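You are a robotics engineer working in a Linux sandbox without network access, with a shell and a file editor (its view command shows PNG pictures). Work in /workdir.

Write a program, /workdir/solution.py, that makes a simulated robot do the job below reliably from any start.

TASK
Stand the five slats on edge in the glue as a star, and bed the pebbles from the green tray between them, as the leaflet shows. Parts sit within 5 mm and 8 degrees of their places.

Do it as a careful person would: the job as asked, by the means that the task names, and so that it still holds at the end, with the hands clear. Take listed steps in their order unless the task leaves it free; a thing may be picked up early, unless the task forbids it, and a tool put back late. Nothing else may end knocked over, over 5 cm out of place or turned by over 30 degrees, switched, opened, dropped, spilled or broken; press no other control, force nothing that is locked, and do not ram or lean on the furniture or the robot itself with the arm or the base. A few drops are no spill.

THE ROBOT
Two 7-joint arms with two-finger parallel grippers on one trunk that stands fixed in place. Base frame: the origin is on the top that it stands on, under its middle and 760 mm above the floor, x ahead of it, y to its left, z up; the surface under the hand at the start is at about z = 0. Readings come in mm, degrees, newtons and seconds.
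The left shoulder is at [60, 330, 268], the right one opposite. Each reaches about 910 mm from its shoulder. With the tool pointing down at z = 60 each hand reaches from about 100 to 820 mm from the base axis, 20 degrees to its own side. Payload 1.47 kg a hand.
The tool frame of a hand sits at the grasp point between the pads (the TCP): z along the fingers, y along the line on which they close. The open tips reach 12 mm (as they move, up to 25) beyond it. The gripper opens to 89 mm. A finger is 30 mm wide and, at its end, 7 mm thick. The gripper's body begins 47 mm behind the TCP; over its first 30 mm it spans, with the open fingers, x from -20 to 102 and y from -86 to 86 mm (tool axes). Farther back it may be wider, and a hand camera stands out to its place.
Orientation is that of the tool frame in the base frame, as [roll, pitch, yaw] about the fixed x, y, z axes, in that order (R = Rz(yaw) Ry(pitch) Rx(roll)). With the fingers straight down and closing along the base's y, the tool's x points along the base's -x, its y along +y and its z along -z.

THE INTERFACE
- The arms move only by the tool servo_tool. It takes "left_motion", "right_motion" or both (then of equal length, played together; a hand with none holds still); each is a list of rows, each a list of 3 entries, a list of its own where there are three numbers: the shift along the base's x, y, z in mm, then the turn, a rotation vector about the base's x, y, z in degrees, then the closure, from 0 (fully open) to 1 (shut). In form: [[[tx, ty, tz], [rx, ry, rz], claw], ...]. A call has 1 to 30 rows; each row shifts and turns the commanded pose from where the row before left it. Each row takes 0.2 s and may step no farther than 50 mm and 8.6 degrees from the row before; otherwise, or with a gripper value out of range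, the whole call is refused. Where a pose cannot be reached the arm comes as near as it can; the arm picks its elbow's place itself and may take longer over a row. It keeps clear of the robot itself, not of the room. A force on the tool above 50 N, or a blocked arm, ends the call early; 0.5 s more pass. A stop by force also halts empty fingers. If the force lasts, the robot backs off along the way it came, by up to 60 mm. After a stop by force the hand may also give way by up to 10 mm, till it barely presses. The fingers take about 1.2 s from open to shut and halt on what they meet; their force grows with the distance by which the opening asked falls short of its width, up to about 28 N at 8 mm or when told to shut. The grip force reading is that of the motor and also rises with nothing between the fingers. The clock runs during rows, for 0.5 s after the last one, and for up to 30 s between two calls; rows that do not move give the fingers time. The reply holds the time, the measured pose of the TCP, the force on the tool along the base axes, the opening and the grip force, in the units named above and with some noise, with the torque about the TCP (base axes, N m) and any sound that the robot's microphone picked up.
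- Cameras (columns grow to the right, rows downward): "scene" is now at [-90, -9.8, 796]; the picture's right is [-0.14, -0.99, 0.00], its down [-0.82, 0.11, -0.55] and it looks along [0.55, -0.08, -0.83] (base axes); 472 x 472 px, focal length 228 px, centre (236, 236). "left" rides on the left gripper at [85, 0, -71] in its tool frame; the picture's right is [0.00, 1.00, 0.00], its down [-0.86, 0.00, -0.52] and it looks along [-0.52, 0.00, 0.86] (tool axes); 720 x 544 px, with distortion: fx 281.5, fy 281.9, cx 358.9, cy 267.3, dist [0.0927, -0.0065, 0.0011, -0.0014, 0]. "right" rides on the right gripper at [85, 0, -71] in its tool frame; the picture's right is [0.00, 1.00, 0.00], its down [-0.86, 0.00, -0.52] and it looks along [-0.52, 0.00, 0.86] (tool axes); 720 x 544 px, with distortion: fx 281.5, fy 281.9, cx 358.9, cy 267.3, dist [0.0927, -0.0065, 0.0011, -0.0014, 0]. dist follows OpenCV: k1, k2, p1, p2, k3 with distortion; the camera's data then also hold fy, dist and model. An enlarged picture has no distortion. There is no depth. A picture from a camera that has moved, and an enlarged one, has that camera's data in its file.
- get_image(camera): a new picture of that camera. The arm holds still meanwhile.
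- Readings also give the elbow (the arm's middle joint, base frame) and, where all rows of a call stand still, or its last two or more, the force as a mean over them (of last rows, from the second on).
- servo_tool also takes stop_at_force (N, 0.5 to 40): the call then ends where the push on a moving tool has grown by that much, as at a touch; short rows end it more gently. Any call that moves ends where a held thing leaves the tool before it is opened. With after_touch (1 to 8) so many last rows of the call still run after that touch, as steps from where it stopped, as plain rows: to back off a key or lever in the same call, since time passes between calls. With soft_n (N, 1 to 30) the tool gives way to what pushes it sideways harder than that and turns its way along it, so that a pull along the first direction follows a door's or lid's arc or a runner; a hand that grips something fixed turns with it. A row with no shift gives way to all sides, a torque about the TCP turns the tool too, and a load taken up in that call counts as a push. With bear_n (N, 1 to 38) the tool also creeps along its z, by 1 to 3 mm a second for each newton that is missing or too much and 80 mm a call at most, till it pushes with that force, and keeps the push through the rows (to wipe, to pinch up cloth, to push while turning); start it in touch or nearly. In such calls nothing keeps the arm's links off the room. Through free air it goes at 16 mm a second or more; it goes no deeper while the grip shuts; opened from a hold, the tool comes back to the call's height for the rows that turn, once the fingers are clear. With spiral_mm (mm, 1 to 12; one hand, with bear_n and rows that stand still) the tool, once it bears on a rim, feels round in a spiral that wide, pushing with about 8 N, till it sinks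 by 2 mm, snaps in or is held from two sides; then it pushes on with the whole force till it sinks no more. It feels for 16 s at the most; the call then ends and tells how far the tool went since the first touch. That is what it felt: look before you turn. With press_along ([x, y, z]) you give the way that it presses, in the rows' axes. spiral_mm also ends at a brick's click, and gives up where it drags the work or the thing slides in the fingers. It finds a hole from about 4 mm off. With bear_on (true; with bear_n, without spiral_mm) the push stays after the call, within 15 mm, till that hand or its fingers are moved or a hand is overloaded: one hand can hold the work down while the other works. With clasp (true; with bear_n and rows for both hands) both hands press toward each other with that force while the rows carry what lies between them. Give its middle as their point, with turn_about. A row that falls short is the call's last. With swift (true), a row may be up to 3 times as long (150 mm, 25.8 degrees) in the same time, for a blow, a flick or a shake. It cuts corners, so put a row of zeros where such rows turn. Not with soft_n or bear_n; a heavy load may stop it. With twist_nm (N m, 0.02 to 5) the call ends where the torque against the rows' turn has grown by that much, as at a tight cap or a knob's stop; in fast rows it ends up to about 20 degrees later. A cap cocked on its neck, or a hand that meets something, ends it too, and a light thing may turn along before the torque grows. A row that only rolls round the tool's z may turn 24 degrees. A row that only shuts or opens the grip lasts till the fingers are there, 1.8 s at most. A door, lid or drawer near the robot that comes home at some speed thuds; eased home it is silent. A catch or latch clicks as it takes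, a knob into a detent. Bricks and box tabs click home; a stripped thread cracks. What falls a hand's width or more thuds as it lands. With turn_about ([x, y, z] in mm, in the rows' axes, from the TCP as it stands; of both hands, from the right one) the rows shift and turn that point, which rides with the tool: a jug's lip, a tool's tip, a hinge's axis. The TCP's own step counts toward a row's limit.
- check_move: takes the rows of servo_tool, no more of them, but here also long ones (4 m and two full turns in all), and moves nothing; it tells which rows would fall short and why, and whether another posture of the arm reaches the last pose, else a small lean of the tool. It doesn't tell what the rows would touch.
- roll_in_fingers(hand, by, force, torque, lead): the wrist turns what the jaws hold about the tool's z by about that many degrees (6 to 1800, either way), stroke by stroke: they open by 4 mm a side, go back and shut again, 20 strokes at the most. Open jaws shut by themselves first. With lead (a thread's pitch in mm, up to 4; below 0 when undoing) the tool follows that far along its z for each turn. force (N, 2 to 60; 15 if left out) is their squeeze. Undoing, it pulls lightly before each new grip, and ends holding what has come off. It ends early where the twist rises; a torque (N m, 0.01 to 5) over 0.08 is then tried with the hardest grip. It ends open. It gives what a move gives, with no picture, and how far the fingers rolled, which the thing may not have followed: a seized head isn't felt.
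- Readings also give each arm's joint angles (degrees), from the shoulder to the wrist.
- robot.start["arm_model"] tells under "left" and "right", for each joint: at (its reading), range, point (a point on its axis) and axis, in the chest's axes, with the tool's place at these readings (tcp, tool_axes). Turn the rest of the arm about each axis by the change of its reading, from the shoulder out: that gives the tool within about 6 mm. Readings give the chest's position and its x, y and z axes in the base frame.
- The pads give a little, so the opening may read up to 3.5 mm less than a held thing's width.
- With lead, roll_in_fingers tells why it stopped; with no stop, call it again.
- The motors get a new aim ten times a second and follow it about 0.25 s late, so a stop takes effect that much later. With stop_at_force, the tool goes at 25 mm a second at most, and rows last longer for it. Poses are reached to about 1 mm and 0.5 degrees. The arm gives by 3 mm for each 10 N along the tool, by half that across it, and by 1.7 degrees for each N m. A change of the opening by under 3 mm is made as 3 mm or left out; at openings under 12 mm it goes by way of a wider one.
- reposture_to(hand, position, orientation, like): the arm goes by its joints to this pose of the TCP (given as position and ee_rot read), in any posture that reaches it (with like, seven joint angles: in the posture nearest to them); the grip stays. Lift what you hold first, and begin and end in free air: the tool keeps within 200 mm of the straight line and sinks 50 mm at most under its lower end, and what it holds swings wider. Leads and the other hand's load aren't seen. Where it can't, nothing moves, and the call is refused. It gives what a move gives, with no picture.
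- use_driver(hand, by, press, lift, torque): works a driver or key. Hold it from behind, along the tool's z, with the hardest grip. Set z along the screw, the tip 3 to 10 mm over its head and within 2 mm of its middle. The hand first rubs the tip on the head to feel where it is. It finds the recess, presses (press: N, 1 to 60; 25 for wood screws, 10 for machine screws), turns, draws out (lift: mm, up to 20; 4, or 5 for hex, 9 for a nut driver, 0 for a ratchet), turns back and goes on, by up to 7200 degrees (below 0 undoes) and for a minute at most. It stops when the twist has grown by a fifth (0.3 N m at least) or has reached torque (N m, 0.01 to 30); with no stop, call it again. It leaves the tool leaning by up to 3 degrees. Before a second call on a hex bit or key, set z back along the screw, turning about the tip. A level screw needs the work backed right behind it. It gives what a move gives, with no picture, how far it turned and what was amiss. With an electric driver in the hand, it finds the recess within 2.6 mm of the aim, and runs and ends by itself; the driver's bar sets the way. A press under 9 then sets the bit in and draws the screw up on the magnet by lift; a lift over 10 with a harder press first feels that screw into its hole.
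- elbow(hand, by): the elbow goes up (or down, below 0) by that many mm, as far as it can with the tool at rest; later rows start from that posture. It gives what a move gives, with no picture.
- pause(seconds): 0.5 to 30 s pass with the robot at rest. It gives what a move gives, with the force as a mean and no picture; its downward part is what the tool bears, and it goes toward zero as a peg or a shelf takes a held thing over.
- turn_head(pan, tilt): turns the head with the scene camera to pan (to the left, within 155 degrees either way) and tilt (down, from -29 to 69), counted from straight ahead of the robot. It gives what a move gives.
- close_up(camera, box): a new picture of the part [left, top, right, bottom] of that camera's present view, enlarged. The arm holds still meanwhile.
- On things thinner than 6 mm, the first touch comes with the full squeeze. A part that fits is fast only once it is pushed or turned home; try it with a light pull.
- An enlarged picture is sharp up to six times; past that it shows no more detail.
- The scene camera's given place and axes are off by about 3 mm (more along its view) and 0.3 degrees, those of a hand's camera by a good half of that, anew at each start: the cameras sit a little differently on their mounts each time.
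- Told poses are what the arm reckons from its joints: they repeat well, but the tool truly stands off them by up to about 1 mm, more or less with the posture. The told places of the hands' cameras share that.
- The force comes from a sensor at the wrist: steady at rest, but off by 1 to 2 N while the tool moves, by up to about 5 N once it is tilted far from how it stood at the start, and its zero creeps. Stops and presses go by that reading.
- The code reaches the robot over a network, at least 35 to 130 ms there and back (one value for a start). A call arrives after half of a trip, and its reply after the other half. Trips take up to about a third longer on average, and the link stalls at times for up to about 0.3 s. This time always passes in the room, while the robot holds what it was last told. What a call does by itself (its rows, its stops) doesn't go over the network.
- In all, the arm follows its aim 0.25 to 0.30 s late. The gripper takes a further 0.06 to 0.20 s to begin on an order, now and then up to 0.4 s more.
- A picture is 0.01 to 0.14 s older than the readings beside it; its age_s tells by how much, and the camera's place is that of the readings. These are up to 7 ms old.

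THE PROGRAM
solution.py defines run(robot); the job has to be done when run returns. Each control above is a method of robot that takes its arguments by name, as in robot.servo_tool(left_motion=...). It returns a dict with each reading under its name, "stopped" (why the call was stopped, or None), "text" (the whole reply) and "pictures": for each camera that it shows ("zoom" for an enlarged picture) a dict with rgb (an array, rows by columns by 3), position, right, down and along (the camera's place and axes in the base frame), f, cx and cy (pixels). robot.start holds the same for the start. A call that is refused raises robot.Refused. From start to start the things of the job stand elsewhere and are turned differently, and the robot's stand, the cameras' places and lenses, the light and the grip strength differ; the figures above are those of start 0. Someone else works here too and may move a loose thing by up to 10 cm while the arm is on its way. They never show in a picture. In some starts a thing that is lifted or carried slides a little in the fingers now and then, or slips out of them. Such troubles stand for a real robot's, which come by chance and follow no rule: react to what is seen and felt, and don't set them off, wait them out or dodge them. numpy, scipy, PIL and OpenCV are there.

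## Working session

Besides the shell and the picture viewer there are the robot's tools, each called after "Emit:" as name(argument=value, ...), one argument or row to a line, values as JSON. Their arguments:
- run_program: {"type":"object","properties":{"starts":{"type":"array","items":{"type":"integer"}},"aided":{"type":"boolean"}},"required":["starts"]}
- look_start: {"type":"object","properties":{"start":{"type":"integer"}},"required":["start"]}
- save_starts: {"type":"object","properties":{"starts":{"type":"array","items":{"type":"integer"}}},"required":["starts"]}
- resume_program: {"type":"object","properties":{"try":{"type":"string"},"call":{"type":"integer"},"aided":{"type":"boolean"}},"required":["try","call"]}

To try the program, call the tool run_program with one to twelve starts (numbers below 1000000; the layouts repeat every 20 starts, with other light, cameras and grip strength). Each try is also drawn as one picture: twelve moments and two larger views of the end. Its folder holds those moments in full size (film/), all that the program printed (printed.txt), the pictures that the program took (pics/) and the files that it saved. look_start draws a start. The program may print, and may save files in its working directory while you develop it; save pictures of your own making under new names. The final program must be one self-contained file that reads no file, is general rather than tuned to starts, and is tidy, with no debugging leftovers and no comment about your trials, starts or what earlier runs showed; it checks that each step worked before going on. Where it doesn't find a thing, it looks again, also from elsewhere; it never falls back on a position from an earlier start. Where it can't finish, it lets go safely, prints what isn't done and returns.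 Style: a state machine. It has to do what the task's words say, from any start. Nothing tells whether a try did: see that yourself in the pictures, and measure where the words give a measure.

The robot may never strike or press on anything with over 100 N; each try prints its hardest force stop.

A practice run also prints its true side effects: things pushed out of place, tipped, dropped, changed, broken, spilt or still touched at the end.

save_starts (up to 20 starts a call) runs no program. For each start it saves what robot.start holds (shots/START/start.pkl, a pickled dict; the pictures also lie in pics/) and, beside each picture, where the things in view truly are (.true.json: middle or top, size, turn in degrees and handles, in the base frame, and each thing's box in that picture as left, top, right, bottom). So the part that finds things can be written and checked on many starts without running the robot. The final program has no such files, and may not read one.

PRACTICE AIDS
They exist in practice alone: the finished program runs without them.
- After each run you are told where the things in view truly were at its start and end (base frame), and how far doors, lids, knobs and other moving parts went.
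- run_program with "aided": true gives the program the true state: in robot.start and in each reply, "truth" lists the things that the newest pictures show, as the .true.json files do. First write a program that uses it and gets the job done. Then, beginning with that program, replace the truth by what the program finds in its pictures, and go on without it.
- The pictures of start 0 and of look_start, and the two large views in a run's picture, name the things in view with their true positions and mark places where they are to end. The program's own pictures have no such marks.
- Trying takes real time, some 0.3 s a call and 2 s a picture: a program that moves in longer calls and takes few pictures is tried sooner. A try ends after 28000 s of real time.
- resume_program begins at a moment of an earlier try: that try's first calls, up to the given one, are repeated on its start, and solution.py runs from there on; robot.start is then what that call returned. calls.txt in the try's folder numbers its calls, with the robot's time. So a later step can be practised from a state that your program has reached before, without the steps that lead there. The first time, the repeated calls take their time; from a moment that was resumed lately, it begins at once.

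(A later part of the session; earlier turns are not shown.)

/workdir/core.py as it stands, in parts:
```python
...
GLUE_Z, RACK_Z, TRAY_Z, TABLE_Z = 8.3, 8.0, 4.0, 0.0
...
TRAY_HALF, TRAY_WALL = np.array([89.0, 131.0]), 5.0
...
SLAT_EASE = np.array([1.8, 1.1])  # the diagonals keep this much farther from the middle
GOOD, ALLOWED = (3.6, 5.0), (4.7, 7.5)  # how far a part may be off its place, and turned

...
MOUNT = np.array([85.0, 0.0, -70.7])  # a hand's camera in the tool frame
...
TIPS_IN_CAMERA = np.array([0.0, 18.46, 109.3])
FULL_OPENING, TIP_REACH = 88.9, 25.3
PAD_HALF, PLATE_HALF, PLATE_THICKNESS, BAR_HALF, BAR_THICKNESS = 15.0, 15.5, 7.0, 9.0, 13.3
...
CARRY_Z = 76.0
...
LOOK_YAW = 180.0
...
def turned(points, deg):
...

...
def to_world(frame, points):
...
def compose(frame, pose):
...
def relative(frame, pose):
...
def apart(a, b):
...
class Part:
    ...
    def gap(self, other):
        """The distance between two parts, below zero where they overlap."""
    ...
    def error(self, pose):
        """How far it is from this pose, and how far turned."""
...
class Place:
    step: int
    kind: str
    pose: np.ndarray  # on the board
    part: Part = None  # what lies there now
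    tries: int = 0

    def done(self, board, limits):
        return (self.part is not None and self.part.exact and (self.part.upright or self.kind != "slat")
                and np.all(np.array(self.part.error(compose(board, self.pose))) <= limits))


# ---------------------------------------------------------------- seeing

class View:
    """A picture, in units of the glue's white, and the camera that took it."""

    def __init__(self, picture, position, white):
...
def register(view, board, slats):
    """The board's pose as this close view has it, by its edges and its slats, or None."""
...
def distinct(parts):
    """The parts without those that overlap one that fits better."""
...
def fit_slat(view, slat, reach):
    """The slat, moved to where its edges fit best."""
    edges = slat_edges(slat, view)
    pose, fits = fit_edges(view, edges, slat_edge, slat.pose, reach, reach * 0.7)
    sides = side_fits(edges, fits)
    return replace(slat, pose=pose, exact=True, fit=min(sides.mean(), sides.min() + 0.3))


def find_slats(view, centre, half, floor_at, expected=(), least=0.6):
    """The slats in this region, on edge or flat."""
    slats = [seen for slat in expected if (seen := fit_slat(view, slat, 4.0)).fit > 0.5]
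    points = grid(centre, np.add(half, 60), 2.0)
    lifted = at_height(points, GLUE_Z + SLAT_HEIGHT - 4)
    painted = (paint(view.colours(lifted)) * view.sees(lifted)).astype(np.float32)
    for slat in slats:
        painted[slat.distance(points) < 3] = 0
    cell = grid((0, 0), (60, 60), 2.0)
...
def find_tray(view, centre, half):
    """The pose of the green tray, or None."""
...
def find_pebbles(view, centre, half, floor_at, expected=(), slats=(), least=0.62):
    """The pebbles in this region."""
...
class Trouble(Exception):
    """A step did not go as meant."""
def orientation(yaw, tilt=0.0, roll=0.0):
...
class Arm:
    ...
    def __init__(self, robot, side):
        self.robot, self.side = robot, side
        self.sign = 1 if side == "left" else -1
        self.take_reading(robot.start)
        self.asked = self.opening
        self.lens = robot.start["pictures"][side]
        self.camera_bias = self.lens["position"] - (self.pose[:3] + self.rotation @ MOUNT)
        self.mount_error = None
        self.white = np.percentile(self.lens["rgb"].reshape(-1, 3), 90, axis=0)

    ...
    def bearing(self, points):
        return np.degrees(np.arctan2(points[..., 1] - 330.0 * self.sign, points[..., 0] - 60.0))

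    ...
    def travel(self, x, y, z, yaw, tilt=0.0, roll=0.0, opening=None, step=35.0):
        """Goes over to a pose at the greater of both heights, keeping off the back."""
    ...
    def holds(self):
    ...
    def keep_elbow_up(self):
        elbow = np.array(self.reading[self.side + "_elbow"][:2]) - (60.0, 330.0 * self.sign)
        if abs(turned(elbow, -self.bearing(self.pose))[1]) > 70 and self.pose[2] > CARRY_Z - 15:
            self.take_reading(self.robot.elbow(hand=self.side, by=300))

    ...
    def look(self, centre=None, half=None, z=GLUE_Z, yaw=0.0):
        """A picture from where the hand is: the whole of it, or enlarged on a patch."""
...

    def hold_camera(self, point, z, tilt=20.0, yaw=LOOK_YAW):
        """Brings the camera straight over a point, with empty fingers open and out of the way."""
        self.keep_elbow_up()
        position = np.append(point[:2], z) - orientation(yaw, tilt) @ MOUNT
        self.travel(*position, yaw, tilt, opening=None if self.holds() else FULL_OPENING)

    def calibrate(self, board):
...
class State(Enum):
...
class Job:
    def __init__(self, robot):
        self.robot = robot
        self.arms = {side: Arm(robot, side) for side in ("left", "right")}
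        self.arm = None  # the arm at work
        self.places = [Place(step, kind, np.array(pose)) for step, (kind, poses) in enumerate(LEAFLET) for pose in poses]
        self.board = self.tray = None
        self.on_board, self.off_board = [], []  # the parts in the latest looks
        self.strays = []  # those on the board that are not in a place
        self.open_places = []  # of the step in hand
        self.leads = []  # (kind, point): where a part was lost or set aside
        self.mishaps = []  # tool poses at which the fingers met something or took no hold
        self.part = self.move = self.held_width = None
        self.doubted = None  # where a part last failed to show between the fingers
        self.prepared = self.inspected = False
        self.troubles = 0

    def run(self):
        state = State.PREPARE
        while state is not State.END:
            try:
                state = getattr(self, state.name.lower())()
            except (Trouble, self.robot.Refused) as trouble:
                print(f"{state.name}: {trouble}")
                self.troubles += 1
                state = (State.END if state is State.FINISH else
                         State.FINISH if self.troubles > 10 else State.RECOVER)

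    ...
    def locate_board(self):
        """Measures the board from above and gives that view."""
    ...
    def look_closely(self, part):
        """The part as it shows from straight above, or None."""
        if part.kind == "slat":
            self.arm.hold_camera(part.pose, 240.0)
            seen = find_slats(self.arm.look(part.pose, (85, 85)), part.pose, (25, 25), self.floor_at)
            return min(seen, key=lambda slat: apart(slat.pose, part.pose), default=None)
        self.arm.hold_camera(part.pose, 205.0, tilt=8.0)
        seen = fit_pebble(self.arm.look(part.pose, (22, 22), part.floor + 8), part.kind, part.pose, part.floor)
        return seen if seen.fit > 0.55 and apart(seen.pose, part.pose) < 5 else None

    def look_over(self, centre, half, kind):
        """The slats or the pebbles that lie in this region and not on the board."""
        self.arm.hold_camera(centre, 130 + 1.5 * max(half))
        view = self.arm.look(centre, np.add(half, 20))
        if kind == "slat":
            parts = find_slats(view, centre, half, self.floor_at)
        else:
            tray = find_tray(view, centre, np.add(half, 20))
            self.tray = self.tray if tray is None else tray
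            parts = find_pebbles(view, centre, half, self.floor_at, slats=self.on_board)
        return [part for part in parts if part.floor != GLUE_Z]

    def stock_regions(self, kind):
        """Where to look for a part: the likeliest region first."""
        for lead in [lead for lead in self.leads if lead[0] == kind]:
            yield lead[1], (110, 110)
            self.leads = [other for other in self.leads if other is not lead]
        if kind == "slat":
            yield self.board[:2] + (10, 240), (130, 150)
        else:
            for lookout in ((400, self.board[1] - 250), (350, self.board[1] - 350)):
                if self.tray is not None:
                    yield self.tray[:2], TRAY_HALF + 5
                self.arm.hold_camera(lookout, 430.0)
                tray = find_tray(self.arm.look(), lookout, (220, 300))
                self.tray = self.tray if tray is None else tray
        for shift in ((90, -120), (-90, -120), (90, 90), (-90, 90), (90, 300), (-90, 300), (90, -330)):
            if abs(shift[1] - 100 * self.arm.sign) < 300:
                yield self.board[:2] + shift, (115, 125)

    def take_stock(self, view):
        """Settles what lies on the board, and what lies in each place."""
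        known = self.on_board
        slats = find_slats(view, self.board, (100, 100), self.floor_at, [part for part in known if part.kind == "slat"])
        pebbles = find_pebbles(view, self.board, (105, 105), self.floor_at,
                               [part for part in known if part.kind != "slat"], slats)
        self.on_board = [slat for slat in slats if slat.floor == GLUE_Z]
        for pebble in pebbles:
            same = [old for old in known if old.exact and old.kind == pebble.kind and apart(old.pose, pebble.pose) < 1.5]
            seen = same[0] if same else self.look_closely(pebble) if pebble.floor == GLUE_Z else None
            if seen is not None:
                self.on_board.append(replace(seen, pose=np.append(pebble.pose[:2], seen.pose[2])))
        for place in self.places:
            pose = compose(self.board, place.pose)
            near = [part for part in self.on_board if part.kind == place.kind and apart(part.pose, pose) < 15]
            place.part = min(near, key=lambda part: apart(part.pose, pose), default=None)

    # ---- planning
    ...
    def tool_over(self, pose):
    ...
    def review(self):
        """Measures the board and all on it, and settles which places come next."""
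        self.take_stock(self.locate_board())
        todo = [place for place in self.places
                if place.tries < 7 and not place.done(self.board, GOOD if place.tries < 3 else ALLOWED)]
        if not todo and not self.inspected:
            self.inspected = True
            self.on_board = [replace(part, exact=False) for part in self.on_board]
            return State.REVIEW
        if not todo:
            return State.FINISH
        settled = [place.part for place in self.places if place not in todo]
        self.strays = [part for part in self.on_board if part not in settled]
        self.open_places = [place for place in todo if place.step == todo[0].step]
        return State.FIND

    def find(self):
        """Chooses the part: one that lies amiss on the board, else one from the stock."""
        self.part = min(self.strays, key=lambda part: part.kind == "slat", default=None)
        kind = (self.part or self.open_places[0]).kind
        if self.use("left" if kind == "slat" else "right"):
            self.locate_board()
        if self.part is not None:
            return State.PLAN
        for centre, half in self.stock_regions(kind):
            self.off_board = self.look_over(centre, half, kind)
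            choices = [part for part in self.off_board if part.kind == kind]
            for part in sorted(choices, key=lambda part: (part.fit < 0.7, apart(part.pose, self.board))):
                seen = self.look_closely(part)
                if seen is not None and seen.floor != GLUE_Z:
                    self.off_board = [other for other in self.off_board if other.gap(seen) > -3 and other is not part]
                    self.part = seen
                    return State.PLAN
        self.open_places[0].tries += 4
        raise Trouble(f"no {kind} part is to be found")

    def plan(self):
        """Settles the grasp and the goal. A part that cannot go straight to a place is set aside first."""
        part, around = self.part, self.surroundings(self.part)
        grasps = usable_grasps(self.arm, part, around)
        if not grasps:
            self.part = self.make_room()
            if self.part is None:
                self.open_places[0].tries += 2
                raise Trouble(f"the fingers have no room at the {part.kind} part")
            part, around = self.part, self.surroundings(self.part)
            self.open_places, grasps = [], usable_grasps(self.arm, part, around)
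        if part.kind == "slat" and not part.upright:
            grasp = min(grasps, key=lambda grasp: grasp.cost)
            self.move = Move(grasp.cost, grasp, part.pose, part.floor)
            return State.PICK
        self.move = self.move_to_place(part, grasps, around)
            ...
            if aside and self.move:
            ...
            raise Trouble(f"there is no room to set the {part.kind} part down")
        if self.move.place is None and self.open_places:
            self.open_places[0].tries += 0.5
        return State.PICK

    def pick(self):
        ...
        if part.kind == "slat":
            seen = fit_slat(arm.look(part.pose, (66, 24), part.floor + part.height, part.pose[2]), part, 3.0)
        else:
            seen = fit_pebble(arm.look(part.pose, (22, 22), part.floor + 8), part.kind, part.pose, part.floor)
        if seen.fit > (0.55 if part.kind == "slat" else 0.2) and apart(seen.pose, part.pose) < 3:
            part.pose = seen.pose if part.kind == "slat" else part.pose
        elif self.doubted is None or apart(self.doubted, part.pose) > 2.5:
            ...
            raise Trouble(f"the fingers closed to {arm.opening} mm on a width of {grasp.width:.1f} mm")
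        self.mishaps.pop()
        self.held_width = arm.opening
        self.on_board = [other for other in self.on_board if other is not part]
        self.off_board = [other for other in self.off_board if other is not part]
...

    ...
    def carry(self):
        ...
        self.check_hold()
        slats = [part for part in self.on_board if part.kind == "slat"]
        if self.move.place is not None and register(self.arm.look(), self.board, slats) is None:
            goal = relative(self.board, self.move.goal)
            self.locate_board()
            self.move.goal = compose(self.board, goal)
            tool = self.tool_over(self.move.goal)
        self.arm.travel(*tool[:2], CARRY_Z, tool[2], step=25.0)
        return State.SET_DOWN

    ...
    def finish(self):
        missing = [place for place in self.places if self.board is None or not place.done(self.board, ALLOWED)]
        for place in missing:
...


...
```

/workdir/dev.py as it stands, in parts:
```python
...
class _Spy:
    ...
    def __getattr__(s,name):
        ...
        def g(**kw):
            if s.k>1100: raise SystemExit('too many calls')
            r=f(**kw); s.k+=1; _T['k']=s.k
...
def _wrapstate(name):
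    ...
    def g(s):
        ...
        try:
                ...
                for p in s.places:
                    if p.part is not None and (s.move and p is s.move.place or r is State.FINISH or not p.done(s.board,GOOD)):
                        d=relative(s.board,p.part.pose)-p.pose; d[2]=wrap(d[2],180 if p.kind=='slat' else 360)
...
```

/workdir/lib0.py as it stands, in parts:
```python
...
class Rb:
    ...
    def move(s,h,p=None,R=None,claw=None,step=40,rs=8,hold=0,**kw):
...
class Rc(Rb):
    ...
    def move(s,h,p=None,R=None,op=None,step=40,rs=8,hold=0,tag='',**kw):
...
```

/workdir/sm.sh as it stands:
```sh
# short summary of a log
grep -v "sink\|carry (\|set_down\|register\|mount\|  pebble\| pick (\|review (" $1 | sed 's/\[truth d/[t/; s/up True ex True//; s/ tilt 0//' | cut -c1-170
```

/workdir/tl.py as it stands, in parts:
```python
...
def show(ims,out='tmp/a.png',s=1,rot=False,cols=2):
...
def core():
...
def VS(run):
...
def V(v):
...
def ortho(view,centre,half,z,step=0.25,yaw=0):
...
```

```bash
cd /workdir; cp core.py tmp/core_017.py; python - <<'E'
s=open('core.py').read()
def rep(a,b,n=1):
    global s
    assert s.count(a)==n,(a,s.count(a)); s=s.replace(a,b)
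rep("GOOD, ALLOWED = (3.6, 5.0), (4.7, 7.5)  # how far a part may be off its place, and turned",
    "GOOD, ALLOWED = (3.7, 5.0), (4.5, 7.0)  # how far a part may be off its place, and turned\nMOST_TRIES, MOST_PICKS, MOST_TROUBLES = 8, 80, 30  # for one place, and for the whole job")
rep("FULL_OPENING, TIP_REACH = 88.9, 25.3","FULL_OPENING, TIP_REACH, WRIST_LENGTH = 88.9, 25.3, 247.0")
rep('''    tries: int = 0

    def done(self, board, limits):
        return (self.part is not None and self.part.exact and (self.part.upright or self.kind != "slat")
                and np.all(np.array(self.part.error(compose(board, self.pose))) <= limits))
''','''    tries: int = 0
    done: bool = False

    def judge(self, board, parts):
        """Finds its part among these. One that has passed before is left alone within wider limits."""
        pose = compose(board, self.pose)
        near = [part for part in parts if part.kind == self.kind and apart(part.pose, pose) < 15]
        self.part = part = min(near, key=lambda part: apart(part.pose, pose), default=None)
        limits = ALLOWED if self.done or self.tries >= 3 else GOOD
        self.done = (part is not None and part.exact and (part.upright or self.kind != "slat")
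                     and all(np.less_equal(part.error(pose), limits)))
''')
rep("fit=min(sides.mean(), sides.min() + 0.3))","fit=min(sides.mean(), sides.min() + 0.4))")
rep("expected=(), least=0.6):","expected=(), least=0.62):")
rep('''        self.sign = 1 if side == "left" else -1
''','''        self.sign = 1 if side == "left" else -1
        self.shoulder = np.array([60.0, 330.0 * self.sign, 268.0])
''')
rep("np.arctan2(points[..., 1] - 330.0 * self.sign, points[..., 0] - 60.0)","np.arctan2(points[..., 1] - self.shoulder[1], points[..., 0] - self.shoulder[0])")
rep('''np.array(self.reading[self.side + "_elbow"][:2]) - (60.0, 330.0 * self.sign)''','''(self.reading[self.side + "_elbow"] - self.shoulder)[:2]''')
rep('''    def hold_camera(self, point, z, tilt=20.0, yaw=LOOK_YAW):
        """Brings the camera straight over a point, with empty fingers open and out of the way."""
        self.keep_elbow_up()
        position = np.append(point[:2], z) - orientation(yaw, tilt) @ MOUNT
        self.travel(*position, yaw, tilt, opening=None if self.holds() else FULL_OPENING)
''','''    def hold_camera(self, point, z, tilt=20.0):
        """Brings the camera straight over a point, from a side where the wrist keeps off the shoulder."""
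        def position(yaw):
            return np.append(point[:2], z) - orientation(yaw, tilt) @ MOUNT

        def awkwardness(yaw):
            wrist = position(yaw) - WRIST_LENGTH * orientation(yaw, tilt)[:, 2]
            return abs(yaw - LOOK_YAW) + 9 * max(0.0, 245 - np.linalg.norm(wrist - self.shoulder))

        self.keep_elbow_up()
        yaw = min(np.arange(30.0, 331.0, 30.0), key=awkwardness)
        self.travel(*position(yaw), yaw, tilt, opening=None if self.holds() else FULL_OPENING)
''')
rep('''            self.arm.hold_camera(part.pose, 240.0)
            seen = find_slats(self.arm.look(part.pose, (85, 85)), part.pose, (25, 25), self.floor_at)
''','''            self.arm.hold_camera(part.pose, 250.0, tilt=10.0)
            seen = find_slats(self.arm.look(part.pose, (80, 80)), part.pose, (25, 25), self.floor_at, [part])
''')
rep('''    def look_over(self, centre, half, kind):
        """The slats or the pebbles that lie in this region and not on the board."""
        self.arm.hold_camera(centre, 130 + 1.5 * max(half))
        view = self.arm.look(centre, np.add(half, 20))
        if kind == "slat":
            parts = find_slats(view, centre, half, self.floor_at)
        else:
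            tray = find_tray(view, centre, np.add(half, 20))
            self.tray = self.tray if tray is None else tray
            parts = find_pebbles(view, centre, half, self.floor_at, slats=self.on_board)
        return [part for part in parts if part.floor != GLUE_Z]

    def stock_regions(self, kind):
        """Where to look for a part: the likeliest region first."""
        for lead in [lead for lead in self.leads if lead[0] == kind]:
            yield lead[1], (110, 110)
            self.leads = [other for other in self.leads if other is not lead]
        if kind == "slat":
            yield self.board[:2] + (10, 240), (130, 150)
        else:
            for lookout in ((400, self.board[1] - 250), (350, self.board[1] - 350)):
                if self.tray is not None:
                    yield self.tray[:2], TRAY_HALF + 5
                self.arm.hold_camera(lookout, 430.0)
                tray = find_tray(self.arm.look(), lookout, (220, 300))
                self.tray = self.tray if tray is None else tray
        for shift in ((90, -120), (-90, -120), (90, 90), (-90, 90), (90, 300), (-90, 300), (90, -330)):
            if abs(shift[1] - 100 * self.arm.sign) < 300:
                yield self.board[:2] + shift, (115, 125)
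''','''    def look_over(self, centre, half):
        self.arm.hold_camera(centre, 130 + 1.5 * max(half))
        return self.arm.look(centre, np.add(half, 20))

    def tray_guesses(self):
        """Where the green tray may be: where it was, then as it shows from high up."""
        if self.tray is not None:
            yield self.tray
        for lookout in ((400, self.board[1] - 250), (350, self.board[1] - 350), (450, self.board[1] - 150)):
            self.arm.hold_camera(lookout, 430.0)
            tray = find_tray(self.arm.look(), lookout, (220, 300))
            if tray is not None:
                yield tray

    def locate_tray(self):
        """Measures the green tray from above and gives that view and its region."""
        for guess in self.tray_guesses():
            half = np.abs(turned(TRAY_HALF * [(1, 1), (1, -1)], guess[2])).max(0)
            view = self.look_over(guess, half)
            tray = find_tray(view, guess, half + 20)
            if tray is not None:
                self.tray = tray
                return view, tray[:2], half
        raise Trouble("the green tray is not to be seen")

    def stock_views(self, kind):
        """Views, with their regions, in which to look for a part: the likeliest first."""
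        for lead in [lead for lead in self.leads if lead[0] == kind]:
            yield self.look_over(lead[1], (110, 110)), lead[1], (110, 110)
            self.leads = [other for other in self.leads if other is not lead]
        if kind == "slat":
            rack = self.board[:2] + (10, 240), (130, 150)
            yield self.look_over(*rack), *rack
        else:
            yield self.locate_tray()
        for shift in ((90, -120), (-90, -120), (90, 90), (-90, 90), (90, 300), (-90, 300), (90, -330), (-90, -330)):
            if abs(shift[1] - 100 * self.arm.sign) < 300:
                region = self.board[:2] + shift, (115, 125)
                yield self.look_over(*region), *region
''')
rep('''        for place in self.places:
            pose = compose(self.board, place.pose)
            near = [part for part in self.on_board if part.kind == place.kind and apart(part.pose, pose) < 15]
            place.part = min(near, key=lambda part: apart(part.pose, pose), default=None)
''','''        for part in known:
            if all(part.gap(other) > -3 for other in self.on_board):
                seen = self.look_closely(part)
                if seen is not None and seen.floor == GLUE_Z:
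                    self.on_board = distinct(self.on_board + [seen])
        for place in self.places:
            place.judge(self.board, self.on_board)
''')
rep('''        todo = [place for place in self.places
                if place.tries < 7 and not place.done(self.board, GOOD if place.tries < 3 else ALLOWED)]
''','''        todo = [place for place in self.places if not place.done and place.tries < MOST_TRIES]
''')
rep('''        if not todo:
            return State.FINISH
''','''        if not todo or self.picks >= MOST_PICKS:
            return State.FINISH
''')
rep('''        for centre, half in self.stock_regions(kind):
            self.off_board = self.look_over(centre, half, kind)
''','''        for view, centre, half in self.stock_views(kind):
            found = (find_slats(view, centre, half, self.floor_at) if kind == "slat" else
                     find_pebbles(view, centre, half, self.floor_at, slats=self.on_board))
            self.off_board = [part for part in found if part.floor != GLUE_Z]
''')
rep('''        if self.move.place is None and self.open_places:
            self.open_places[0].tries += 0.5
''','')
rep("        self.troubles = 0\n","        self.picks = self.troubles = 0\n")
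rep("self.troubles > 10","self.troubles > MOST_TROUBLES")
rep('''        self.mishaps.pop()
''','''        self.mishaps.pop()
        self.picks += 1
''')
rep('''part.pose[2]), part, 3.0)''','''part.pose[2]), part, 4.0)''')
rep('''        if seen.fit > (0.55 if part.kind == "slat" else 0.2) and apart(seen.pose, part.pose) < 3:
''','''        least, reach = (0.5, 4.5) if part.kind == "slat" else (0.1, 2.8)
        if seen.fit > least and apart(seen.pose, part.pose) < reach:
''')
rep('''        slats = [part for part in self.on_board if part.kind == "slat"]
        if self.move.place is not None and register(self.arm.look(), self.board, slats) is None:
            goal = relative(self.board, self.move.goal)
            self.locate_board()
            self.move.goal = compose(self.board, goal)
            tool = self.tool_over(self.move.goal)
        self.arm.travel(*tool[:2], CARRY_Z, tool[2], step=25.0)
''','''        if self.move.place is not None:
            goal = relative(self.board, self.move.goal)
            board = register(self.arm.look(), self.board, [part for part in self.on_board if part.kind == "slat"])
            if board is None:
                self.locate_board()
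                self.move.goal = compose(self.board, goal)
            else:
                self.move.goal[:2] += 0.7 * (to_world(board, goal[:2]) - self.move.goal[:2])
        tool = self.tool_over(self.move.goal)
        self.arm.travel(*tool[:2], CARRY_Z, tool[2], step=25.0)
''')
rep("if self.board is None or not place.done(self.board, ALLOWED)]","if not place.done]")
open('core.py','w').write(s)
d=open('dev.py').read()
d=d.replace("or not p.done(s.board,GOOD))","or not p.done)")
d=d.replace("if s.k>1100","if s.k>1500")
open('dev.py','w').write(d)
E
python mk.py && python -c "import ast;ast.parse(open('solution.py').read())"; rm -f log.txt
```

```text
(no output)
```

```bash
cd /workdir; python - <<'E'
s=open('core.py').read()
a='''            seen = find_slats(self.arm.look(part.pose, (80, 80)), part.pose, (25, 25), self.floor_at, [part])
'''
b='''            view = self.arm.look(part.pose, (80, 80))
            seen = find_slats(view, part.pose, (25, 25), self.floor_at, [part] if part.floor == GLUE_Z else [])
'''
assert a in s; open('core.py','w').write(s.replace(a,b))
E
python mk.py 'drops={9:0.85,15:0.5,22:0.95}'
```

```text
(no output)
```

Emit:
run_program(
  starts=[3,6,8,10],
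  aided=true,
)

```text
start 3: the program ran to its end; ended at 1239 s after 694 calls; force stops 0; side effects: none; picture: runs/018_start3/film.png
truly, at the start (base frame, mm): painted slat middle [336.0, 251.0, 19.0], turned -64.0 degrees; painted slat middle [353.0, 215.0, 19.0], turned -64.0 degrees; painted slat middle [370.0, 179.0, 19.0], turned -64.0 degrees; painted slat middle [388.0, 143.0, 19.0], turned -64.0 degrees; painted slat middle [405.0, 107.0, 19.0], turned -64.0 degrees; oval pebble middle [504.0, -254.0, 13.0], turned -5.0 degrees; oval pebble middle [450.0, -403.0, 13.0], turned 4.0 degrees; oval pebble middle [509.0, -402.0, 12.0], turned -11.0 degrees; oval pebble middle [395.0, -302.0, 12.0], turned -10.0 degrees; oval pebble middle [509.0, -350.0, 12.0], turned -10.0 degrees; oval pebble middle [396.0, -201.0, 12.0], turned 4.0 degrees; oval pebble middle [507.0, -202.0, 12.0], turned -23.0 degrees; oval pebble middle [393.0, -253.0, 12.0], turned -20.0 degrees; oval pebble middle [396.0, -403.0, 12.0], turned -15.0 degrees; oval pebble middle [449.0, -303.0, 12.0], turned 12.0 degrees; oval pebble middle [448.0, -253.0, 12.0], turned 16.0 degrees
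truly, at the end (base frame, mm): painted slat middle [410.0, -81.0, 19.0], turned -126.0 degrees; painted slat middle [305.0, -7.0, 19.0], turned -126.0 degrees; painted slat middle [408.0, -4.0, 19.0], turned -50.0 degrees; painted slat middle [357.0, -44.0, 19.0], turned 3.0 degrees; painted slat middle [306.0, -85.0, 19.0], turned -50.0 degrees; oval pebble middle [314.0, -47.0, 17.0], turned 2.0 degrees; oval pebble middle [461.0, -239.0, 15.0], turned -41.0 degrees; oval pebble middle [281.0, -27.0, 17.0], turned -69.0 degrees; oval pebble middle [338.0, -88.0, 16.0], turned -105.0 degrees; oval pebble middle [381.0, -86.0, 16.0], turned -74.0 degrees; oval pebble middle [441.0, -219.0, 14.0], turned 147.0 degrees; oval pebble middle [446.0, -257.0, 12.0], turned 18.0 degrees; oval pebble middle [452.0, -202.0, 12.0], turned 19.0 degrees; oval pebble middle [396.0, -351.0, 12.0], turned -5.0 degrees; speckled round pebble middle [313.0, -443.0, 10.0], turned -109.0 degrees; large speckled angular pebble middle [312.0, -470.0, 9.0], turned 99.0 degrees
CARRY: the tan part has left the fingers
CARRY: the tan part has left the fingers
FIND: no tan part is to be found
FIND: no tan part is to be found
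CARRY: the black part has left the fingers
FIND: no black part is to be found
FIND: no black part is to be found
REVIEW: the right arm did not get there: None
REVIEW: the right arm did not get there: None
REVIEW: the right arm did not get there: None
REVIEW: the right arm did not get there: None
REVIEW: the right arm did not get there: None
REVIEW: the right arm did not get there: None
REVIEW: the right arm did not get there: None
REVIEW: the right arm did not get there: None
REVIEW: the right arm did not get there: None
REVIEW: the right arm did not get there: None
REVIEW: the right arm did not get there: None
REVIEW: the right arm did not get there: None
REVIEW: the right arm did not get there: None
REVIEW: the right arm did not get there: None
REVIEW: the right arm did not get there: None
REVIEW: the right arm did not get there: None
REVIEW: the right arm did not get there: None
REVIEW: the right arm did not get there: None
REVIEW: the right arm did not get there: None
REVIEW: the right arm did not get there: None
REVIEW: the right arm did not get there: None
REVIEW: the right arm did not get there: None
REVIEW: the right arm did not get there: None
REVIEW: the right arm did not get there: None
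Not done: the tan part at [-75.0, -20.0] on the board.
Not done: the black part at [-20.0, 43.0] on the board.
Not done: the grey part at [46.0, 61.0] on the board.
Not done: the grey part at [-46.0, 61.0] on the board.
Not done: the grey part at [46.0, -61.0] on the board.
Not done: the grey part at [-46.0, -61.0] on the board.

start 6: the program ran to its end; ended at 1462 s after 772 calls; force stops 0; side effects: none; picture: runs/018_start6/film.png
truly, at the start (base frame, mm): painted slat middle [319.0, 367.0, 19.0], turned -82.0 degrees; painted slat middle [325.0, 327.0, 19.0], turned -82.0 degrees; painted slat middle [331.0, 287.0, 19.0], turned -82.0 degrees; painted slat middle [337.0, 248.0, 19.0], turned -82.0 degrees; painted slat middle [342.0, 208.0, 19.0], turned -82.0 degrees; oval pebble middle [504.0, -154.0, 13.0], turned -5.0 degrees; oval pebble middle [450.0, -303.0, 13.0], turned 4.0 degrees; oval pebble middle [509.0, -302.0, 12.0], turned -11.0 degrees; oval pebble middle [395.0, -202.0, 12.0], turned -10.0 degrees; oval pebble middle [495.0, -253.0, 12.0], turned 163.0 degrees; oval pebble middle [396.0, -101.0, 12.0], turned 4.0 degrees; oval pebble middle [507.0, -102.0, 12.0], turned -23.0 degrees; oval pebble middle [393.0, -153.0, 12.0], turned -20.0 degrees; oval pebble middle [396.0, -303.0, 12.0], turned -15.0 degrees; oval pebble middle [449.0, -203.0, 12.0], turned 12.0 degrees; oval pebble middle [448.0, -153.0, 12.0], turned 16.0 degrees
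truly, at the end (base frame, mm): painted slat middle [307.0, 15.0, 19.0], turned -50.0 degrees; painted slat middle [411.0, 18.0, 19.0], turned -126.0 degrees; painted slat middle [305.0, 94.0, 19.0], turned -127.0 degrees; painted slat middle [409.0, 96.0, 19.0], turned -50.0 degrees; painted slat middle [358.0, 57.0, 19.0], turned 3.0 degrees; oval pebble middle [438.0, -265.0, 29.0], turned -19.0 degrees; oval pebble middle [315.0, 54.0, 17.0], turned 2.0 degrees; oval pebble middle [432.0, 38.0, 17.0], turned -68.0 degrees; oval pebble middle [433.0, 78.0, 17.0], turned -108.0 degrees; oval pebble middle [283.0, 75.0, 17.0], turned -68.0 degrees; oval pebble middle [441.0, -263.0, 12.0], turned -129.0 degrees; oval pebble middle [379.0, 12.0, 16.0], turned -73.0 degrees; oval pebble middle [378.0, 101.0, 16.0], turned -105.0 degrees; oval pebble middle [337.0, 100.0, 16.0], turned -74.0 degrees; oval pebble middle [402.0, 118.0, 16.0], turned -141.0 degrees; oval pebble middle [405.0, -6.0, 16.0], turned -33.0 degrees
CARRY: the tan part has left the fingers
FIND: no red part is to be found
FIND: no red part is to be found
CARRY: the tan part has left the fingers
FIND: no tan part is to be found
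FIND: no tan part is to be found
CARRY: the black part has left the fingers
Not done: the red part at [43.0, 0.0] on the board.
Not done: the tan part at [-75.0, -20.0] on the board.

start 8: the program ran to its end; ended at 1364 s after 726 calls; force stops 0; side effects: none; picture: runs/018_start8/film.png
truly, at the start (base frame, mm): painted slat middle [337.0, 202.0, 19.0], turned -108.0 degrees; painted slat middle [325.0, 164.0, 19.0], turned -108.0 degrees; painted slat middle [312.0, 126.0, 19.0], turned -108.0 degrees; painted slat middle [300.0, 88.0, 19.0], turned -108.0 degrees; painted slat middle [288.0, 50.0, 19.0], turned -108.0 degrees; oval pebble middle [504.0, -304.0, 13.0], turned -5.0 degrees; oval pebble middle [450.0, -453.0, 13.0], turned 4.0 degrees; oval pebble middle [509.0, -452.0, 12.0], turned -11.0 degrees; oval pebble middle [395.0, -352.0, 12.0], turned -10.0 degrees; oval pebble middle [509.0, -400.0, 12.0], turned -10.0 degrees; oval pebble middle [396.0, -251.0, 12.0], turned 4.0 degrees; oval pebble middle [507.0, -252.0, 12.0], turned -23.0 degrees; oval pebble middle [393.0, -303.0, 12.0], turned -20.0 degrees; oval pebble middle [396.0, -453.0, 12.0], turned -15.0 degrees; oval pebble middle [450.0, -367.0, 12.0], turned -160.0 degrees; oval pebble middle [448.0, -303.0, 12.0], turned 16.0 degrees
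truly, at the end (base frame, mm): painted slat middle [308.0, -134.0, 19.0], turned 130.0 degrees; painted slat middle [412.0, -131.0, 19.0], turned -126.0 degrees; painted slat middle [305.0, -58.0, 19.0], turned -125.0 degrees; painted slat middle [410.0, -54.0, 19.0], turned 130.0 degrees; painted slat middle [358.0, -93.0, 19.0], turned -179.0 degrees; oval pebble middle [316.0, -97.0, 17.0], turned 2.0 degrees; oval pebble middle [399.0, -94.0, 17.0], turned 1.0 degrees; oval pebble middle [284.0, -115.0, 17.0], turned -108.0 degrees; oval pebble middle [283.0, -77.0, 17.0], turned -68.0 degrees; oval pebble middle [437.0, -111.0, 17.0], turned -69.0 degrees; oval pebble middle [436.0, -72.0, 17.0], turned -109.0 degrees; oval pebble middle [338.0, -51.0, 16.0], turned -72.0 degrees; oval pebble middle [542.0, -190.0, 9.0], turned 115.0 degrees; oval pebble middle [341.0, -140.0, 16.0], turned -103.0 degrees; oval pebble middle [383.0, -138.0, 16.0], turned -74.0 degrees; oval pebble middle [314.0, -158.0, 16.0], turned -142.0 degrees
CARRY: the tan part has left the fingers
CARRY: the black part has left the fingers
PICK: a finger met something beside the black part
PICK: a finger met something beside the black part
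FIND: no black part is to be found
FIND: no black part is to be found
CARRY: the grey part has left the fingers
Not done: the black part at [20.0, 43.0] on the board.

start 10: the program ran to its end; ended at 1625 s after 879 calls; force stops 0; side effects: none; picture: runs/018_start10/film.png
truly, at the start (base frame, mm): painted slat middle [356.0, 261.0, 19.0], turned -81.0 degrees; painted slat middle [362.0, 222.0, 19.0], turned -81.0 degrees; painted slat middle [369.0, 183.0, 19.0], turned -81.0 degrees; painted slat middle [375.0, 143.0, 19.0], turned -81.0 degrees; painted slat middle [382.0, 104.0, 19.0], turned -81.0 degrees; oval pebble middle [504.0, -254.0, 13.0], turned -5.0 degrees; oval pebble middle [450.0, -403.0, 13.0], turned 4.0 degrees; oval pebble middle [509.0, -402.0, 12.0], turned -11.0 degrees; oval pebble middle [395.0, -302.0, 12.0], turned -10.0 degrees; oval pebble middle [509.0, -350.0, 12.0], turned -10.0 degrees; oval pebble middle [396.0, -201.0, 12.0], turned 4.0 degrees; oval pebble middle [507.0, -202.0, 12.0], turned -23.0 degrees; oval pebble middle [393.0, -253.0, 12.0], turned -20.0 degrees; oval pebble middle [396.0, -403.0, 12.0], turned -15.0 degrees; oval pebble middle [449.0, -303.0, 12.0], turned 12.0 degrees; oval pebble middle [448.0, -253.0, 12.0], turned 16.0 degrees
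truly, at the end (base frame, mm): painted slat middle [307.0, -87.0, 19.0], turned -51.0 degrees; painted slat middle [411.0, -82.0, 19.0], turned -126.0 degrees; painted slat middle [305.0, -9.0, 19.0], turned 54.0 degrees; painted slat middle [409.0, -5.0, 19.0], turned -50.0 degrees; painted slat middle [359.0, -47.0, 19.0], turned 2.0 degrees; oval pebble middle [401.0, -44.0, 17.0], turned 2.0 degrees; oval pebble middle [409.0, -299.0, 13.0], turned 90.0 degrees; oval pebble middle [436.0, -61.0, 17.0], turned -69.0 degrees; oval pebble middle [282.0, -27.0, 17.0], turned -69.0 degrees; oval pebble middle [283.0, -67.0, 17.0], turned -108.0 degrees; oval pebble middle [433.0, -23.0, 17.0], turned -108.0 degrees; oval pebble middle [339.0, -88.0, 16.0], turned -103.0 degrees; oval pebble middle [336.0, -1.0, 16.0], turned -71.0 degrees; oval pebble middle [380.0, -4.0, 16.0], turned -109.0 degrees; oval pebble middle [377.0, -89.0, 16.0], turned -74.0 degrees; oval pebble middle [310.0, 15.0, 16.0], turned -33.0 degrees
truly, parts that move: blower dial turns from 0 (shut) to 100 (open) degrees: 0 at the start, 0 to 0 on the way, 0 at the end
SET_DOWN: the slat part came to rest 21 mm above the glue
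CARRY: the red part has left the fingers
FIND: no red part is to be found
FIND: no red part is to be found
CARRY: the black part has left the fingers
PICK: a finger met something beside the black part
PICK: a finger met something beside the black part
PICK: a finger met something beside the black part
CARRY: the black part has left the fingers
SET_DOWN: the black part came to rest 16 mm above the glue
SET_DOWN: the black part came to rest 16 mm above the glue
Not done: the red part at [-43.0, 0.0] on the board.
```

```bash
cd /workdir; sh sm.sh runs/018_start10/log.txt | head -24 | cut -c1-150; grep -n "came to rest 21" -B14 runs/018_start10/log.txt | cut -c1-200
```

```text
22 t37 p9 prepare (2.5)
28 t46 p12 find (2.9) slat [382.0, 103.5, 9.2] 8.0 True of 4 [t [0.0, 0.5] z 19.0 dyaw -0]
28 t46 p12 plan (0.1) slat grasp [0.0, 0.0, 0.0] w 8.0 10.0 6.0 cost 0.0 to [0.0, 0.0, 90.0] shift [0.0, 0.0] room 50.0
       slat [0.0, 0.0, 90.0] err [1.1, -0.5, 0.0] 1.2  [t [-0.5, -0.4] z 19.0 dyaw 0]
53 t90 p18 find (2.7) slat [375.7, 143.3, 9.2] 8.0 True of 3 [t [-0.7, -0.3] z 19.0 dyaw -0]
53 t90 p18 plan (0.1) slat grasp [0.0, 0.0, 0.0] w 8.0 10.0 6.0 cost 1.3 to [50.1, 37.6, 38.0] shift [1.8, 1.1] room 27.1
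       slat [50.1, 37.6, 38.0] err [2.2, 1.3, 0.2] 2.5  [t [-0.2, -0.1] z 19.0 dyaw 0]
77 t134 p23 find (2.9) slat [369.6, 182.3, 9.1] 8.0 True of 2 [t [-0.6, -0.3] z 19.0 dyaw -0]
77 t134 p23 plan (0.1) slat grasp [0.0, 0.0, 180.0] w 8.0 10.0 6.0 cost 1.3 to [-50.1, 37.6, -38.0] shift [-1.8, 1.1] room 29.4
       slat [-50.1, 37.6, -38.0] err [-1.8, 2.2, -0.1] 2.9  [t [-1.0, 0.2] z 19.0 dyaw 0]
102 t172 p29 find (2.7) slat [363.2, 221.6, 9.1] 8.0 True of 1 [t [-0.2, 0.4] z 19.0 dyaw -0]
102 t172 p29 plan (0.1) slat grasp [0.0, 0.0, 180.0] w 8.0 10.0 6.0 cost 1.3 to [50.1, -37.6, -38.0] shift [1.8, -1.1] room 26.9
!! SET_DOWN: the slat part came to rest 21 mm above the glue
115 t192 p31 recover (0.0) [411.1, -81.5, 76.1, 144.1, -0.0, 0.2] op 8.1 j [65.0, 26.0, -17.0, 111.0, 10.0, 45.0, 6.0] el [147.0, 181.0, 511.0] 
128 t216 p34 find (2.4) slat [230.9, -47.9, 91.6] 0.0 True of 0 [t [-0.9, -0.1] z 11.0 dyaw 0]
128 t216 p34 plan (0.1) slat grasp [-8.0, 0.0, 0.0] w 8.0 10.0 6.0 cost 2.0 to [50.1, -37.6, -38.0] shift [1.8, -1.1] room 33.1
       slat [50.1, -37.6, -38.0] err [2.0, -0.3, 0.2] 2.0  [t [-0.1, -0.1] z 19.0 dyaw 0]
151 t254 p39 find (2.6) slat [356.6, 261.2, 9.1] 8.0 True of 0 [t [-0.6, -0.2] z 19.0 dyaw -0]
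151 t254 p39 plan (0.1) slat grasp [0.0, 0.0, 180.0] w 8.0 10.0 6.0 cost 1.3 to [-50.1, -37.6, 38.0] shift [-1.8, -1.1] room 29.5
       slat [-50.1, -37.6, 38.0] err [-2.1, -2.1, -0.4] 3.0  [t [-1.4, -0.6] z 19.0 dyaw -0]
181 t306 p46 find (2.4) red [504.6, -252.9, -5.3] 4.0 True of 13 [t [-0.6, -1.1] z 13.0 dyaw 0]
181 t306 p46 plan (0.4) red grasp [12.0, -0.5, 0.0] w 24.1 4.5 4.0 cost 2.0 to [42.6, 0.0, 0.0] shift [1.0, 0.5] room 1.6
       red [42.6, 0.0, 0.0] err [0.5, 0.8, 0.6] 1.0  [t [-0.6, -2.0] z 17.0 dyaw -1]
207 t355 p52 find (1.9) red [450.8, -402.5, 4.3] 4.0 True of 12 [t [-0.8, -0.5] z 13.0 dyaw -0]
36-      sink to 46.6 False z 46.2 off [-0.4, -0.9, 0.0] F [0.0, -0.2, 0.5] op 8.1
37-      sink to 40.6 True z 45.4 off [0.2, 0.5, 0.0] F [-0.5, 0.0, 1.2] op 8.1
38-93 t158 p25 set_down (0.0) [305.6, -7.9, 76.5, 143.6, 0.1, 0.1] op 12.0 j [70.0, 5.0, -16.0, 139.0, 3.0, 36.0, 16.0] el [100.0, 263.0, 555.0] 
39-97 t164 p27 review (1.6) board [358.15, -45.37, 1.75] white [211.0, 199.0, 198.0] n 3
40-       slat [-50.1, 37.6, -38.0] err [-1.8, 2.2, -0.1] 2.9 up True ex True [truth d [-1.0, 0.2] z 19.0 dyaw 0 tilt 0]
41-102 t172 p29 find (2.7) slat [363.2, 221.6, 9.1] 8.0 True of 1 [truth d [-0.2, 0.4] z 19.0 dyaw -0 tilt 0]
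42-102 t172 p29 plan (0.1) slat grasp [0.0, 0.0, 180.0] w 8.0 10.0 6.0 cost 1.3 to [50.1, -37.6, -38.0] shift [1.8, -1.1] room 26.9
43-      sink to 57.3 False z 57.4 off [-0.3, -0.1, 0.1] F [0.0, 0.5, 0.7] op 19.9
44-      sink to 43.3 False z 43.4 off [0.1, 0.6, 0.1] F [-0.2, -0.2, 0.8] op 19.9
45-110 t184 p30 pick (0.1) [363.7, 222.7, 76.1, 189.2, 0.4, -0.3] op 8.1 j [52.0, -14.0, -34.0, 158.0, -14.0, 34.0, 40.0] el [66.0, 370.0, 563.0] [363.3, 221.9, 9.1]
46-      register [-0.26, 0.04, 0.01]
47-113 t188 p31 carry (0.0) [410.8, -82.6, 76.8, 143.6, -0.3, -0.2] op 8.1 j [65.0, 26.0, -17.0, 110.0, 10.0, 46.0, 6.0] el [146.0, 180.0, 510.0] 
48-      sink to 46.6 True z 64.2 off [0.3, 0.8, 0.3] F [0.1, -0.2, 1.5] op 8.1
49-114 t191 p31 set_down (0.0) [411.3, -81.6, 64.2, 144.1, -0.1, 0.2] op 8.1 j [65.0, 27.0, -16.0, 111.0, 11.0, 44.0, 6.0] el [149.0, 176.0, 507.0] 
50:!! SET_DOWN: the slat part came to rest 21 mm above the glue
```

```bash
cd /workdir; grep -n "FORCED" -A14 runs/018_start3/log.txt | grep -v "sink" | cut -c1-210 | head -60; grep -n "did not get there" -B4 runs/018_start3/log.txt | head -12 | cut -c1-220
```

```text
114:   FORCED DROP row 24 of 30
115-235 t429 p56 carry (0.0) [436.4, -25.1, 75.8, 346.7, 0.4, 0.1] op 0.0 j [4.0, 19.0, 36.0, 124.0, -16.0, 42.0, -116.0] el [195.0, -290.0, 530.0] 
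116-!! CARRY: the tan part has left the fingers
117-236 t430 p56 recover (0.0) [436.6, -25.3, 77.0, 346.6, 0.4, 0.1] op 0.0 j [4.0, 19.0, 36.0, 124.0, -16.0, 42.0, -116.0] el [194.0, -290.0, 531.0] 
118-      pebble red ([398.5, -42.2, 10.0], True, (0.99, 0.99, 0.035, 0.03, 0.98, [0.99, 0.62])) [truth d [0.5, 0.2] z 17.0 dyaw 0 tilt 0]
119-      pebble tan ([429.1, -64.1, 157.7], True, (0.87, 0.79, 0.039, -0.02, 1.0, [0.87, 0.74])) [truth d [0.9, 0.1] z 17.0 dyaw -1 tilt 0]
120-243 t442 p59 review (1.7) board [357.35, -46.23, 1.71] white [252.0, 230.0, 219.0] n 8
121-       STRAY red [40.9, 2.7, 8.3] True True 0.99 [truth d [0.8, 0.3] z 17.0 dyaw 0 tilt 0]
122-       STRAY tan [70.9, -20.1, 156.0] True True 0.79 [truth d [1.2, 0.2] z 17.0 dyaw -1 tilt 0]
123-       red [42.6, 0.0, 0.0] err [-1.7, 2.7, 8.3] 3.2 up True ex True [truth d [0.8, 0.3] z 17.0 dyaw 0 tilt 0]
124-       tan [75.2, -19.8, -70.0] err [-4.3, -0.3, -134.0] 4.3 up True ex True [truth d [1.2, 0.2] z 17.0 dyaw -1 tilt 0]
125-243 t442 p59 find (0.0) red [398.2, -42.3, 10.0] 8.3 True of 11 [truth d [0.8, 0.3] z 17.0 dyaw 0 tilt 0]
126-243 t442 p59 plan (0.9) tan grasp [-7.5, -6.6, 400.0] w 26.4 4.5 4.0 cost 1.6 to ASIDE shift [450.2, -362.9, 157.7] room 18.6
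127-      pebble tan ([429.2, -64.2, 163.3], True, (0.67, 0.42, 0.141, 0.06, 0.82, [0.56, 0.53])) [truth d [0.8, 0.2] z 17.0 dyaw -6 tilt 0]
--
204:   FORCED DROP row 6 of 14
205-366 t683 p84 carry (0.0) [434.0, -63.0, 76.1, 282.0, -0.4, -0.2] op 0.0 j [61.0, 13.0, -26.0, 130.0, 8.0, 39.0, -72.0] el [135.0, -242.0, 543.0] 
206-!! CARRY: the tan part has left the fingers
207-366 t683 p84 recover (0.0) [434.0, -63.0, 76.1, 282.0, -0.4, -0.2] op 0.0 j [61.0, 13.0, -26.0, 130.0, 8.0, 39.0, -72.0] el [135.0, -242.0, 543.0] 
208-368 t688 p85 review (1.6) board [357.17, -45.85, 1.81] white [252.0, 230.0, 219.0] n 9
209-      pebble tan ([509.0, -403.3, -10.5], True, (0.96, 0.94, 0.041, 0.0, 0.95, [0.96, 0.77])) [truth d [0.0, 1.3] z 12.0 dyaw -0 tilt 0]
210-375 t699 p88 find (2.3) tan [509.0, -403.3, -10.5] 4.0 True of 8 [truth d [0.0, 1.3] z 12.0 dyaw -0 tilt 0]
211-375 t699 p88 plan (0.9) tan grasp [-0.4, -0.1, 280.0] w 28.5 4.5 1.8 cost 5.4 to ASIDE shift [457.5, -362.9, -10.5] room 21.8
212-      pebble tan ([508.3, -404.4, 141.5], False, (0.64, 0.26, 0.099, 0.15, 0.96, [0.52, 0.56])) [truth d [0.7, 2.4] z 12.0 dyaw -152 tilt 0]
215-383 t714 p89 pick (0.4) [508.3, -403.9, 75.7, 269.9, 0.3, 0.3] op 27.5 j [39.0, 16.0, -49.0, 131.0, 20.0, 40.0, -114.0] el [175.0, -288.0, 539.0] [509.0, -403.3, -10.5]
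216-385 t717 p89 carry (0.0) [457.6, -363.8, 76.7, 269.4, 0.3, -0.1] op 27.5 j [48.0, 4.0, -53.0, 143.0, 5.0, 36.0, -98.0] el [124.0, -321.0, 559.0] 
--
311:   FORCED DROP row 3 of 9
312-569 t1070 p138 carry (0.0) [458.3, -362.8, 76.2, 255.6, 0.1, 0.1] op 0.0 j [67.0, 7.0, -71.0, 143.0, 11.0, 36.0, -89.0] el [126.0, -302.0, 557.0] 
313-!! CARRY: the black part has left the fingers
314-569 t1070 p138 recover (0.0) [458.3, -362.8, 76.2, 255.6, 0.1, 0.1] op 0.0 j [67.0, 7.0, -71.0, 143.0, 11.0, 36.0, -89.0] el [126.0, -302.0, 557.0] 
315-571 t1074 p139 review (4.2) board [357.43, -44.88, 1.95] white [252.0, 230.0, 219.0] n 13
316-      pebble black ([439.8, -220.5, 142.7], True, (0.59, 0.12, 0.112, 0.06, 1.0, [0.53, 0.49])) [truth d [1.2, 1.5] z 14.0 dyaw 4 tilt 100]
317-      pebble black ([217.3, -443.3, 123.5], False, (0.39, 0.15, 0.181, 0.08, 0.03, [0.28, 0.3])) [truth d [228.7, 186.3] z 12.0 dyaw -106 tilt 0]
318-595 t1118 p149 find (9.7)
319-!! FIND: no black part is to be found
320-595 t1118 p149 recover (0.0) [182.7, -508.8, 123.5, 240.0, 8.2, -0.2] op 88.8 j [-46.0, -45.0, -18.0, 170.0, -6.0, 58.0, -115.0] el [-70.0, -219.0, 512.0] 
321-597 t1123 p150 review (4.2) board [357.33, -44.63, 1.98] white [252.0, 230.0, 219.0] n 13
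322-      pebble black ([439.6, -220.5, 145.2], True, (0.61, 0.13, 0.15, 0.12, 1.0, [0.54, 0.51])) [truth d [1.4, 1.5] z 14.0 dyaw 2 tilt 100]
323-      pebble black ([217.0, -447.7, 35.2], False, (0.37, 0.14, 0.201, -0.25, 0.15, [0.27, 0.28])) [truth d [229.0, 190.7] z 12.0 dyaw -17 tilt 0]
324-      pebble black ([196.0, -448.8, 72.3], True, (0.47, 0.2, 0.181, -0.02, 0.19, [0.38, 0.3])) [truth d [250.0, 191.8] z 12.0 dyaw -54 tilt 0]
325-621 t1171 p160 find (12.4)
328-   TEXT right hand out of reach, approached as far as the arm can: row 6 (row 6: the arm would meet the robot's body; short by 10.0 mm and 1.0 degrees)
329-   TEXT right hand out of reach, approached as far as the arm can: row 1 (row 1: the arm would meet the robot's body; short by 33.0 mm and 4.0 degrees)
330-   TEXT right hand out of reach, approached as far as the arm can: row 1 (row 1: the arm would meet the robot's body; short by 33.0 mm and 4.0 degrees)
331-624 t1175 p160 review (0.0) board [357.33, -44.63, 1.98] white [252.0, 230.0, 219.0] n 13
332:!! REVIEW: the right arm did not get there: None
--
334-   TEXT right hand out of reach, approached as far as the arm can: row 1 (row 1: the arm would meet the robot's body; short by 33.0 mm and 4.0 degrees)
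335-   TEXT right hand out of reach, approached as far as the arm can: row 1 (row 1: the arm would meet the robot's body; short by 33.0 mm and 4.0 degrees)
336-   TEXT right hand out of reach, approached as far as the arm can: row 1 (row 1: the arm would meet the robot's body; short by 33.0 mm and 4.0 degrees)
337-627 t1178 p160 review (0.0) board [357.33, -44.63, 1.98] white [252.0, 230.0, 219.0] n 13
338:!! REVIEW: the right arm did not get there: None
--
```

```bash
cd /workdir; python - <<'E'
from tl import *
c=core()
ims=[]
for run in ['018_start3','018_start6','018_start8','018_start10']:
    vs=VS(run)
    v=[v for v in vs if v['state']=='find' and v['side']=='right' and 300<v['position'][2]<360 and c.apart(v['position'],v['ctx']['tray'] if v['ctx']['tray'] is not None else (0,0))<10][-1]
    im,px=ortho(V(v),v['ctx']['tray'],(105,150),12,0.5); ims.append(im)
show(ims)
E
```

```text
(no output)
```

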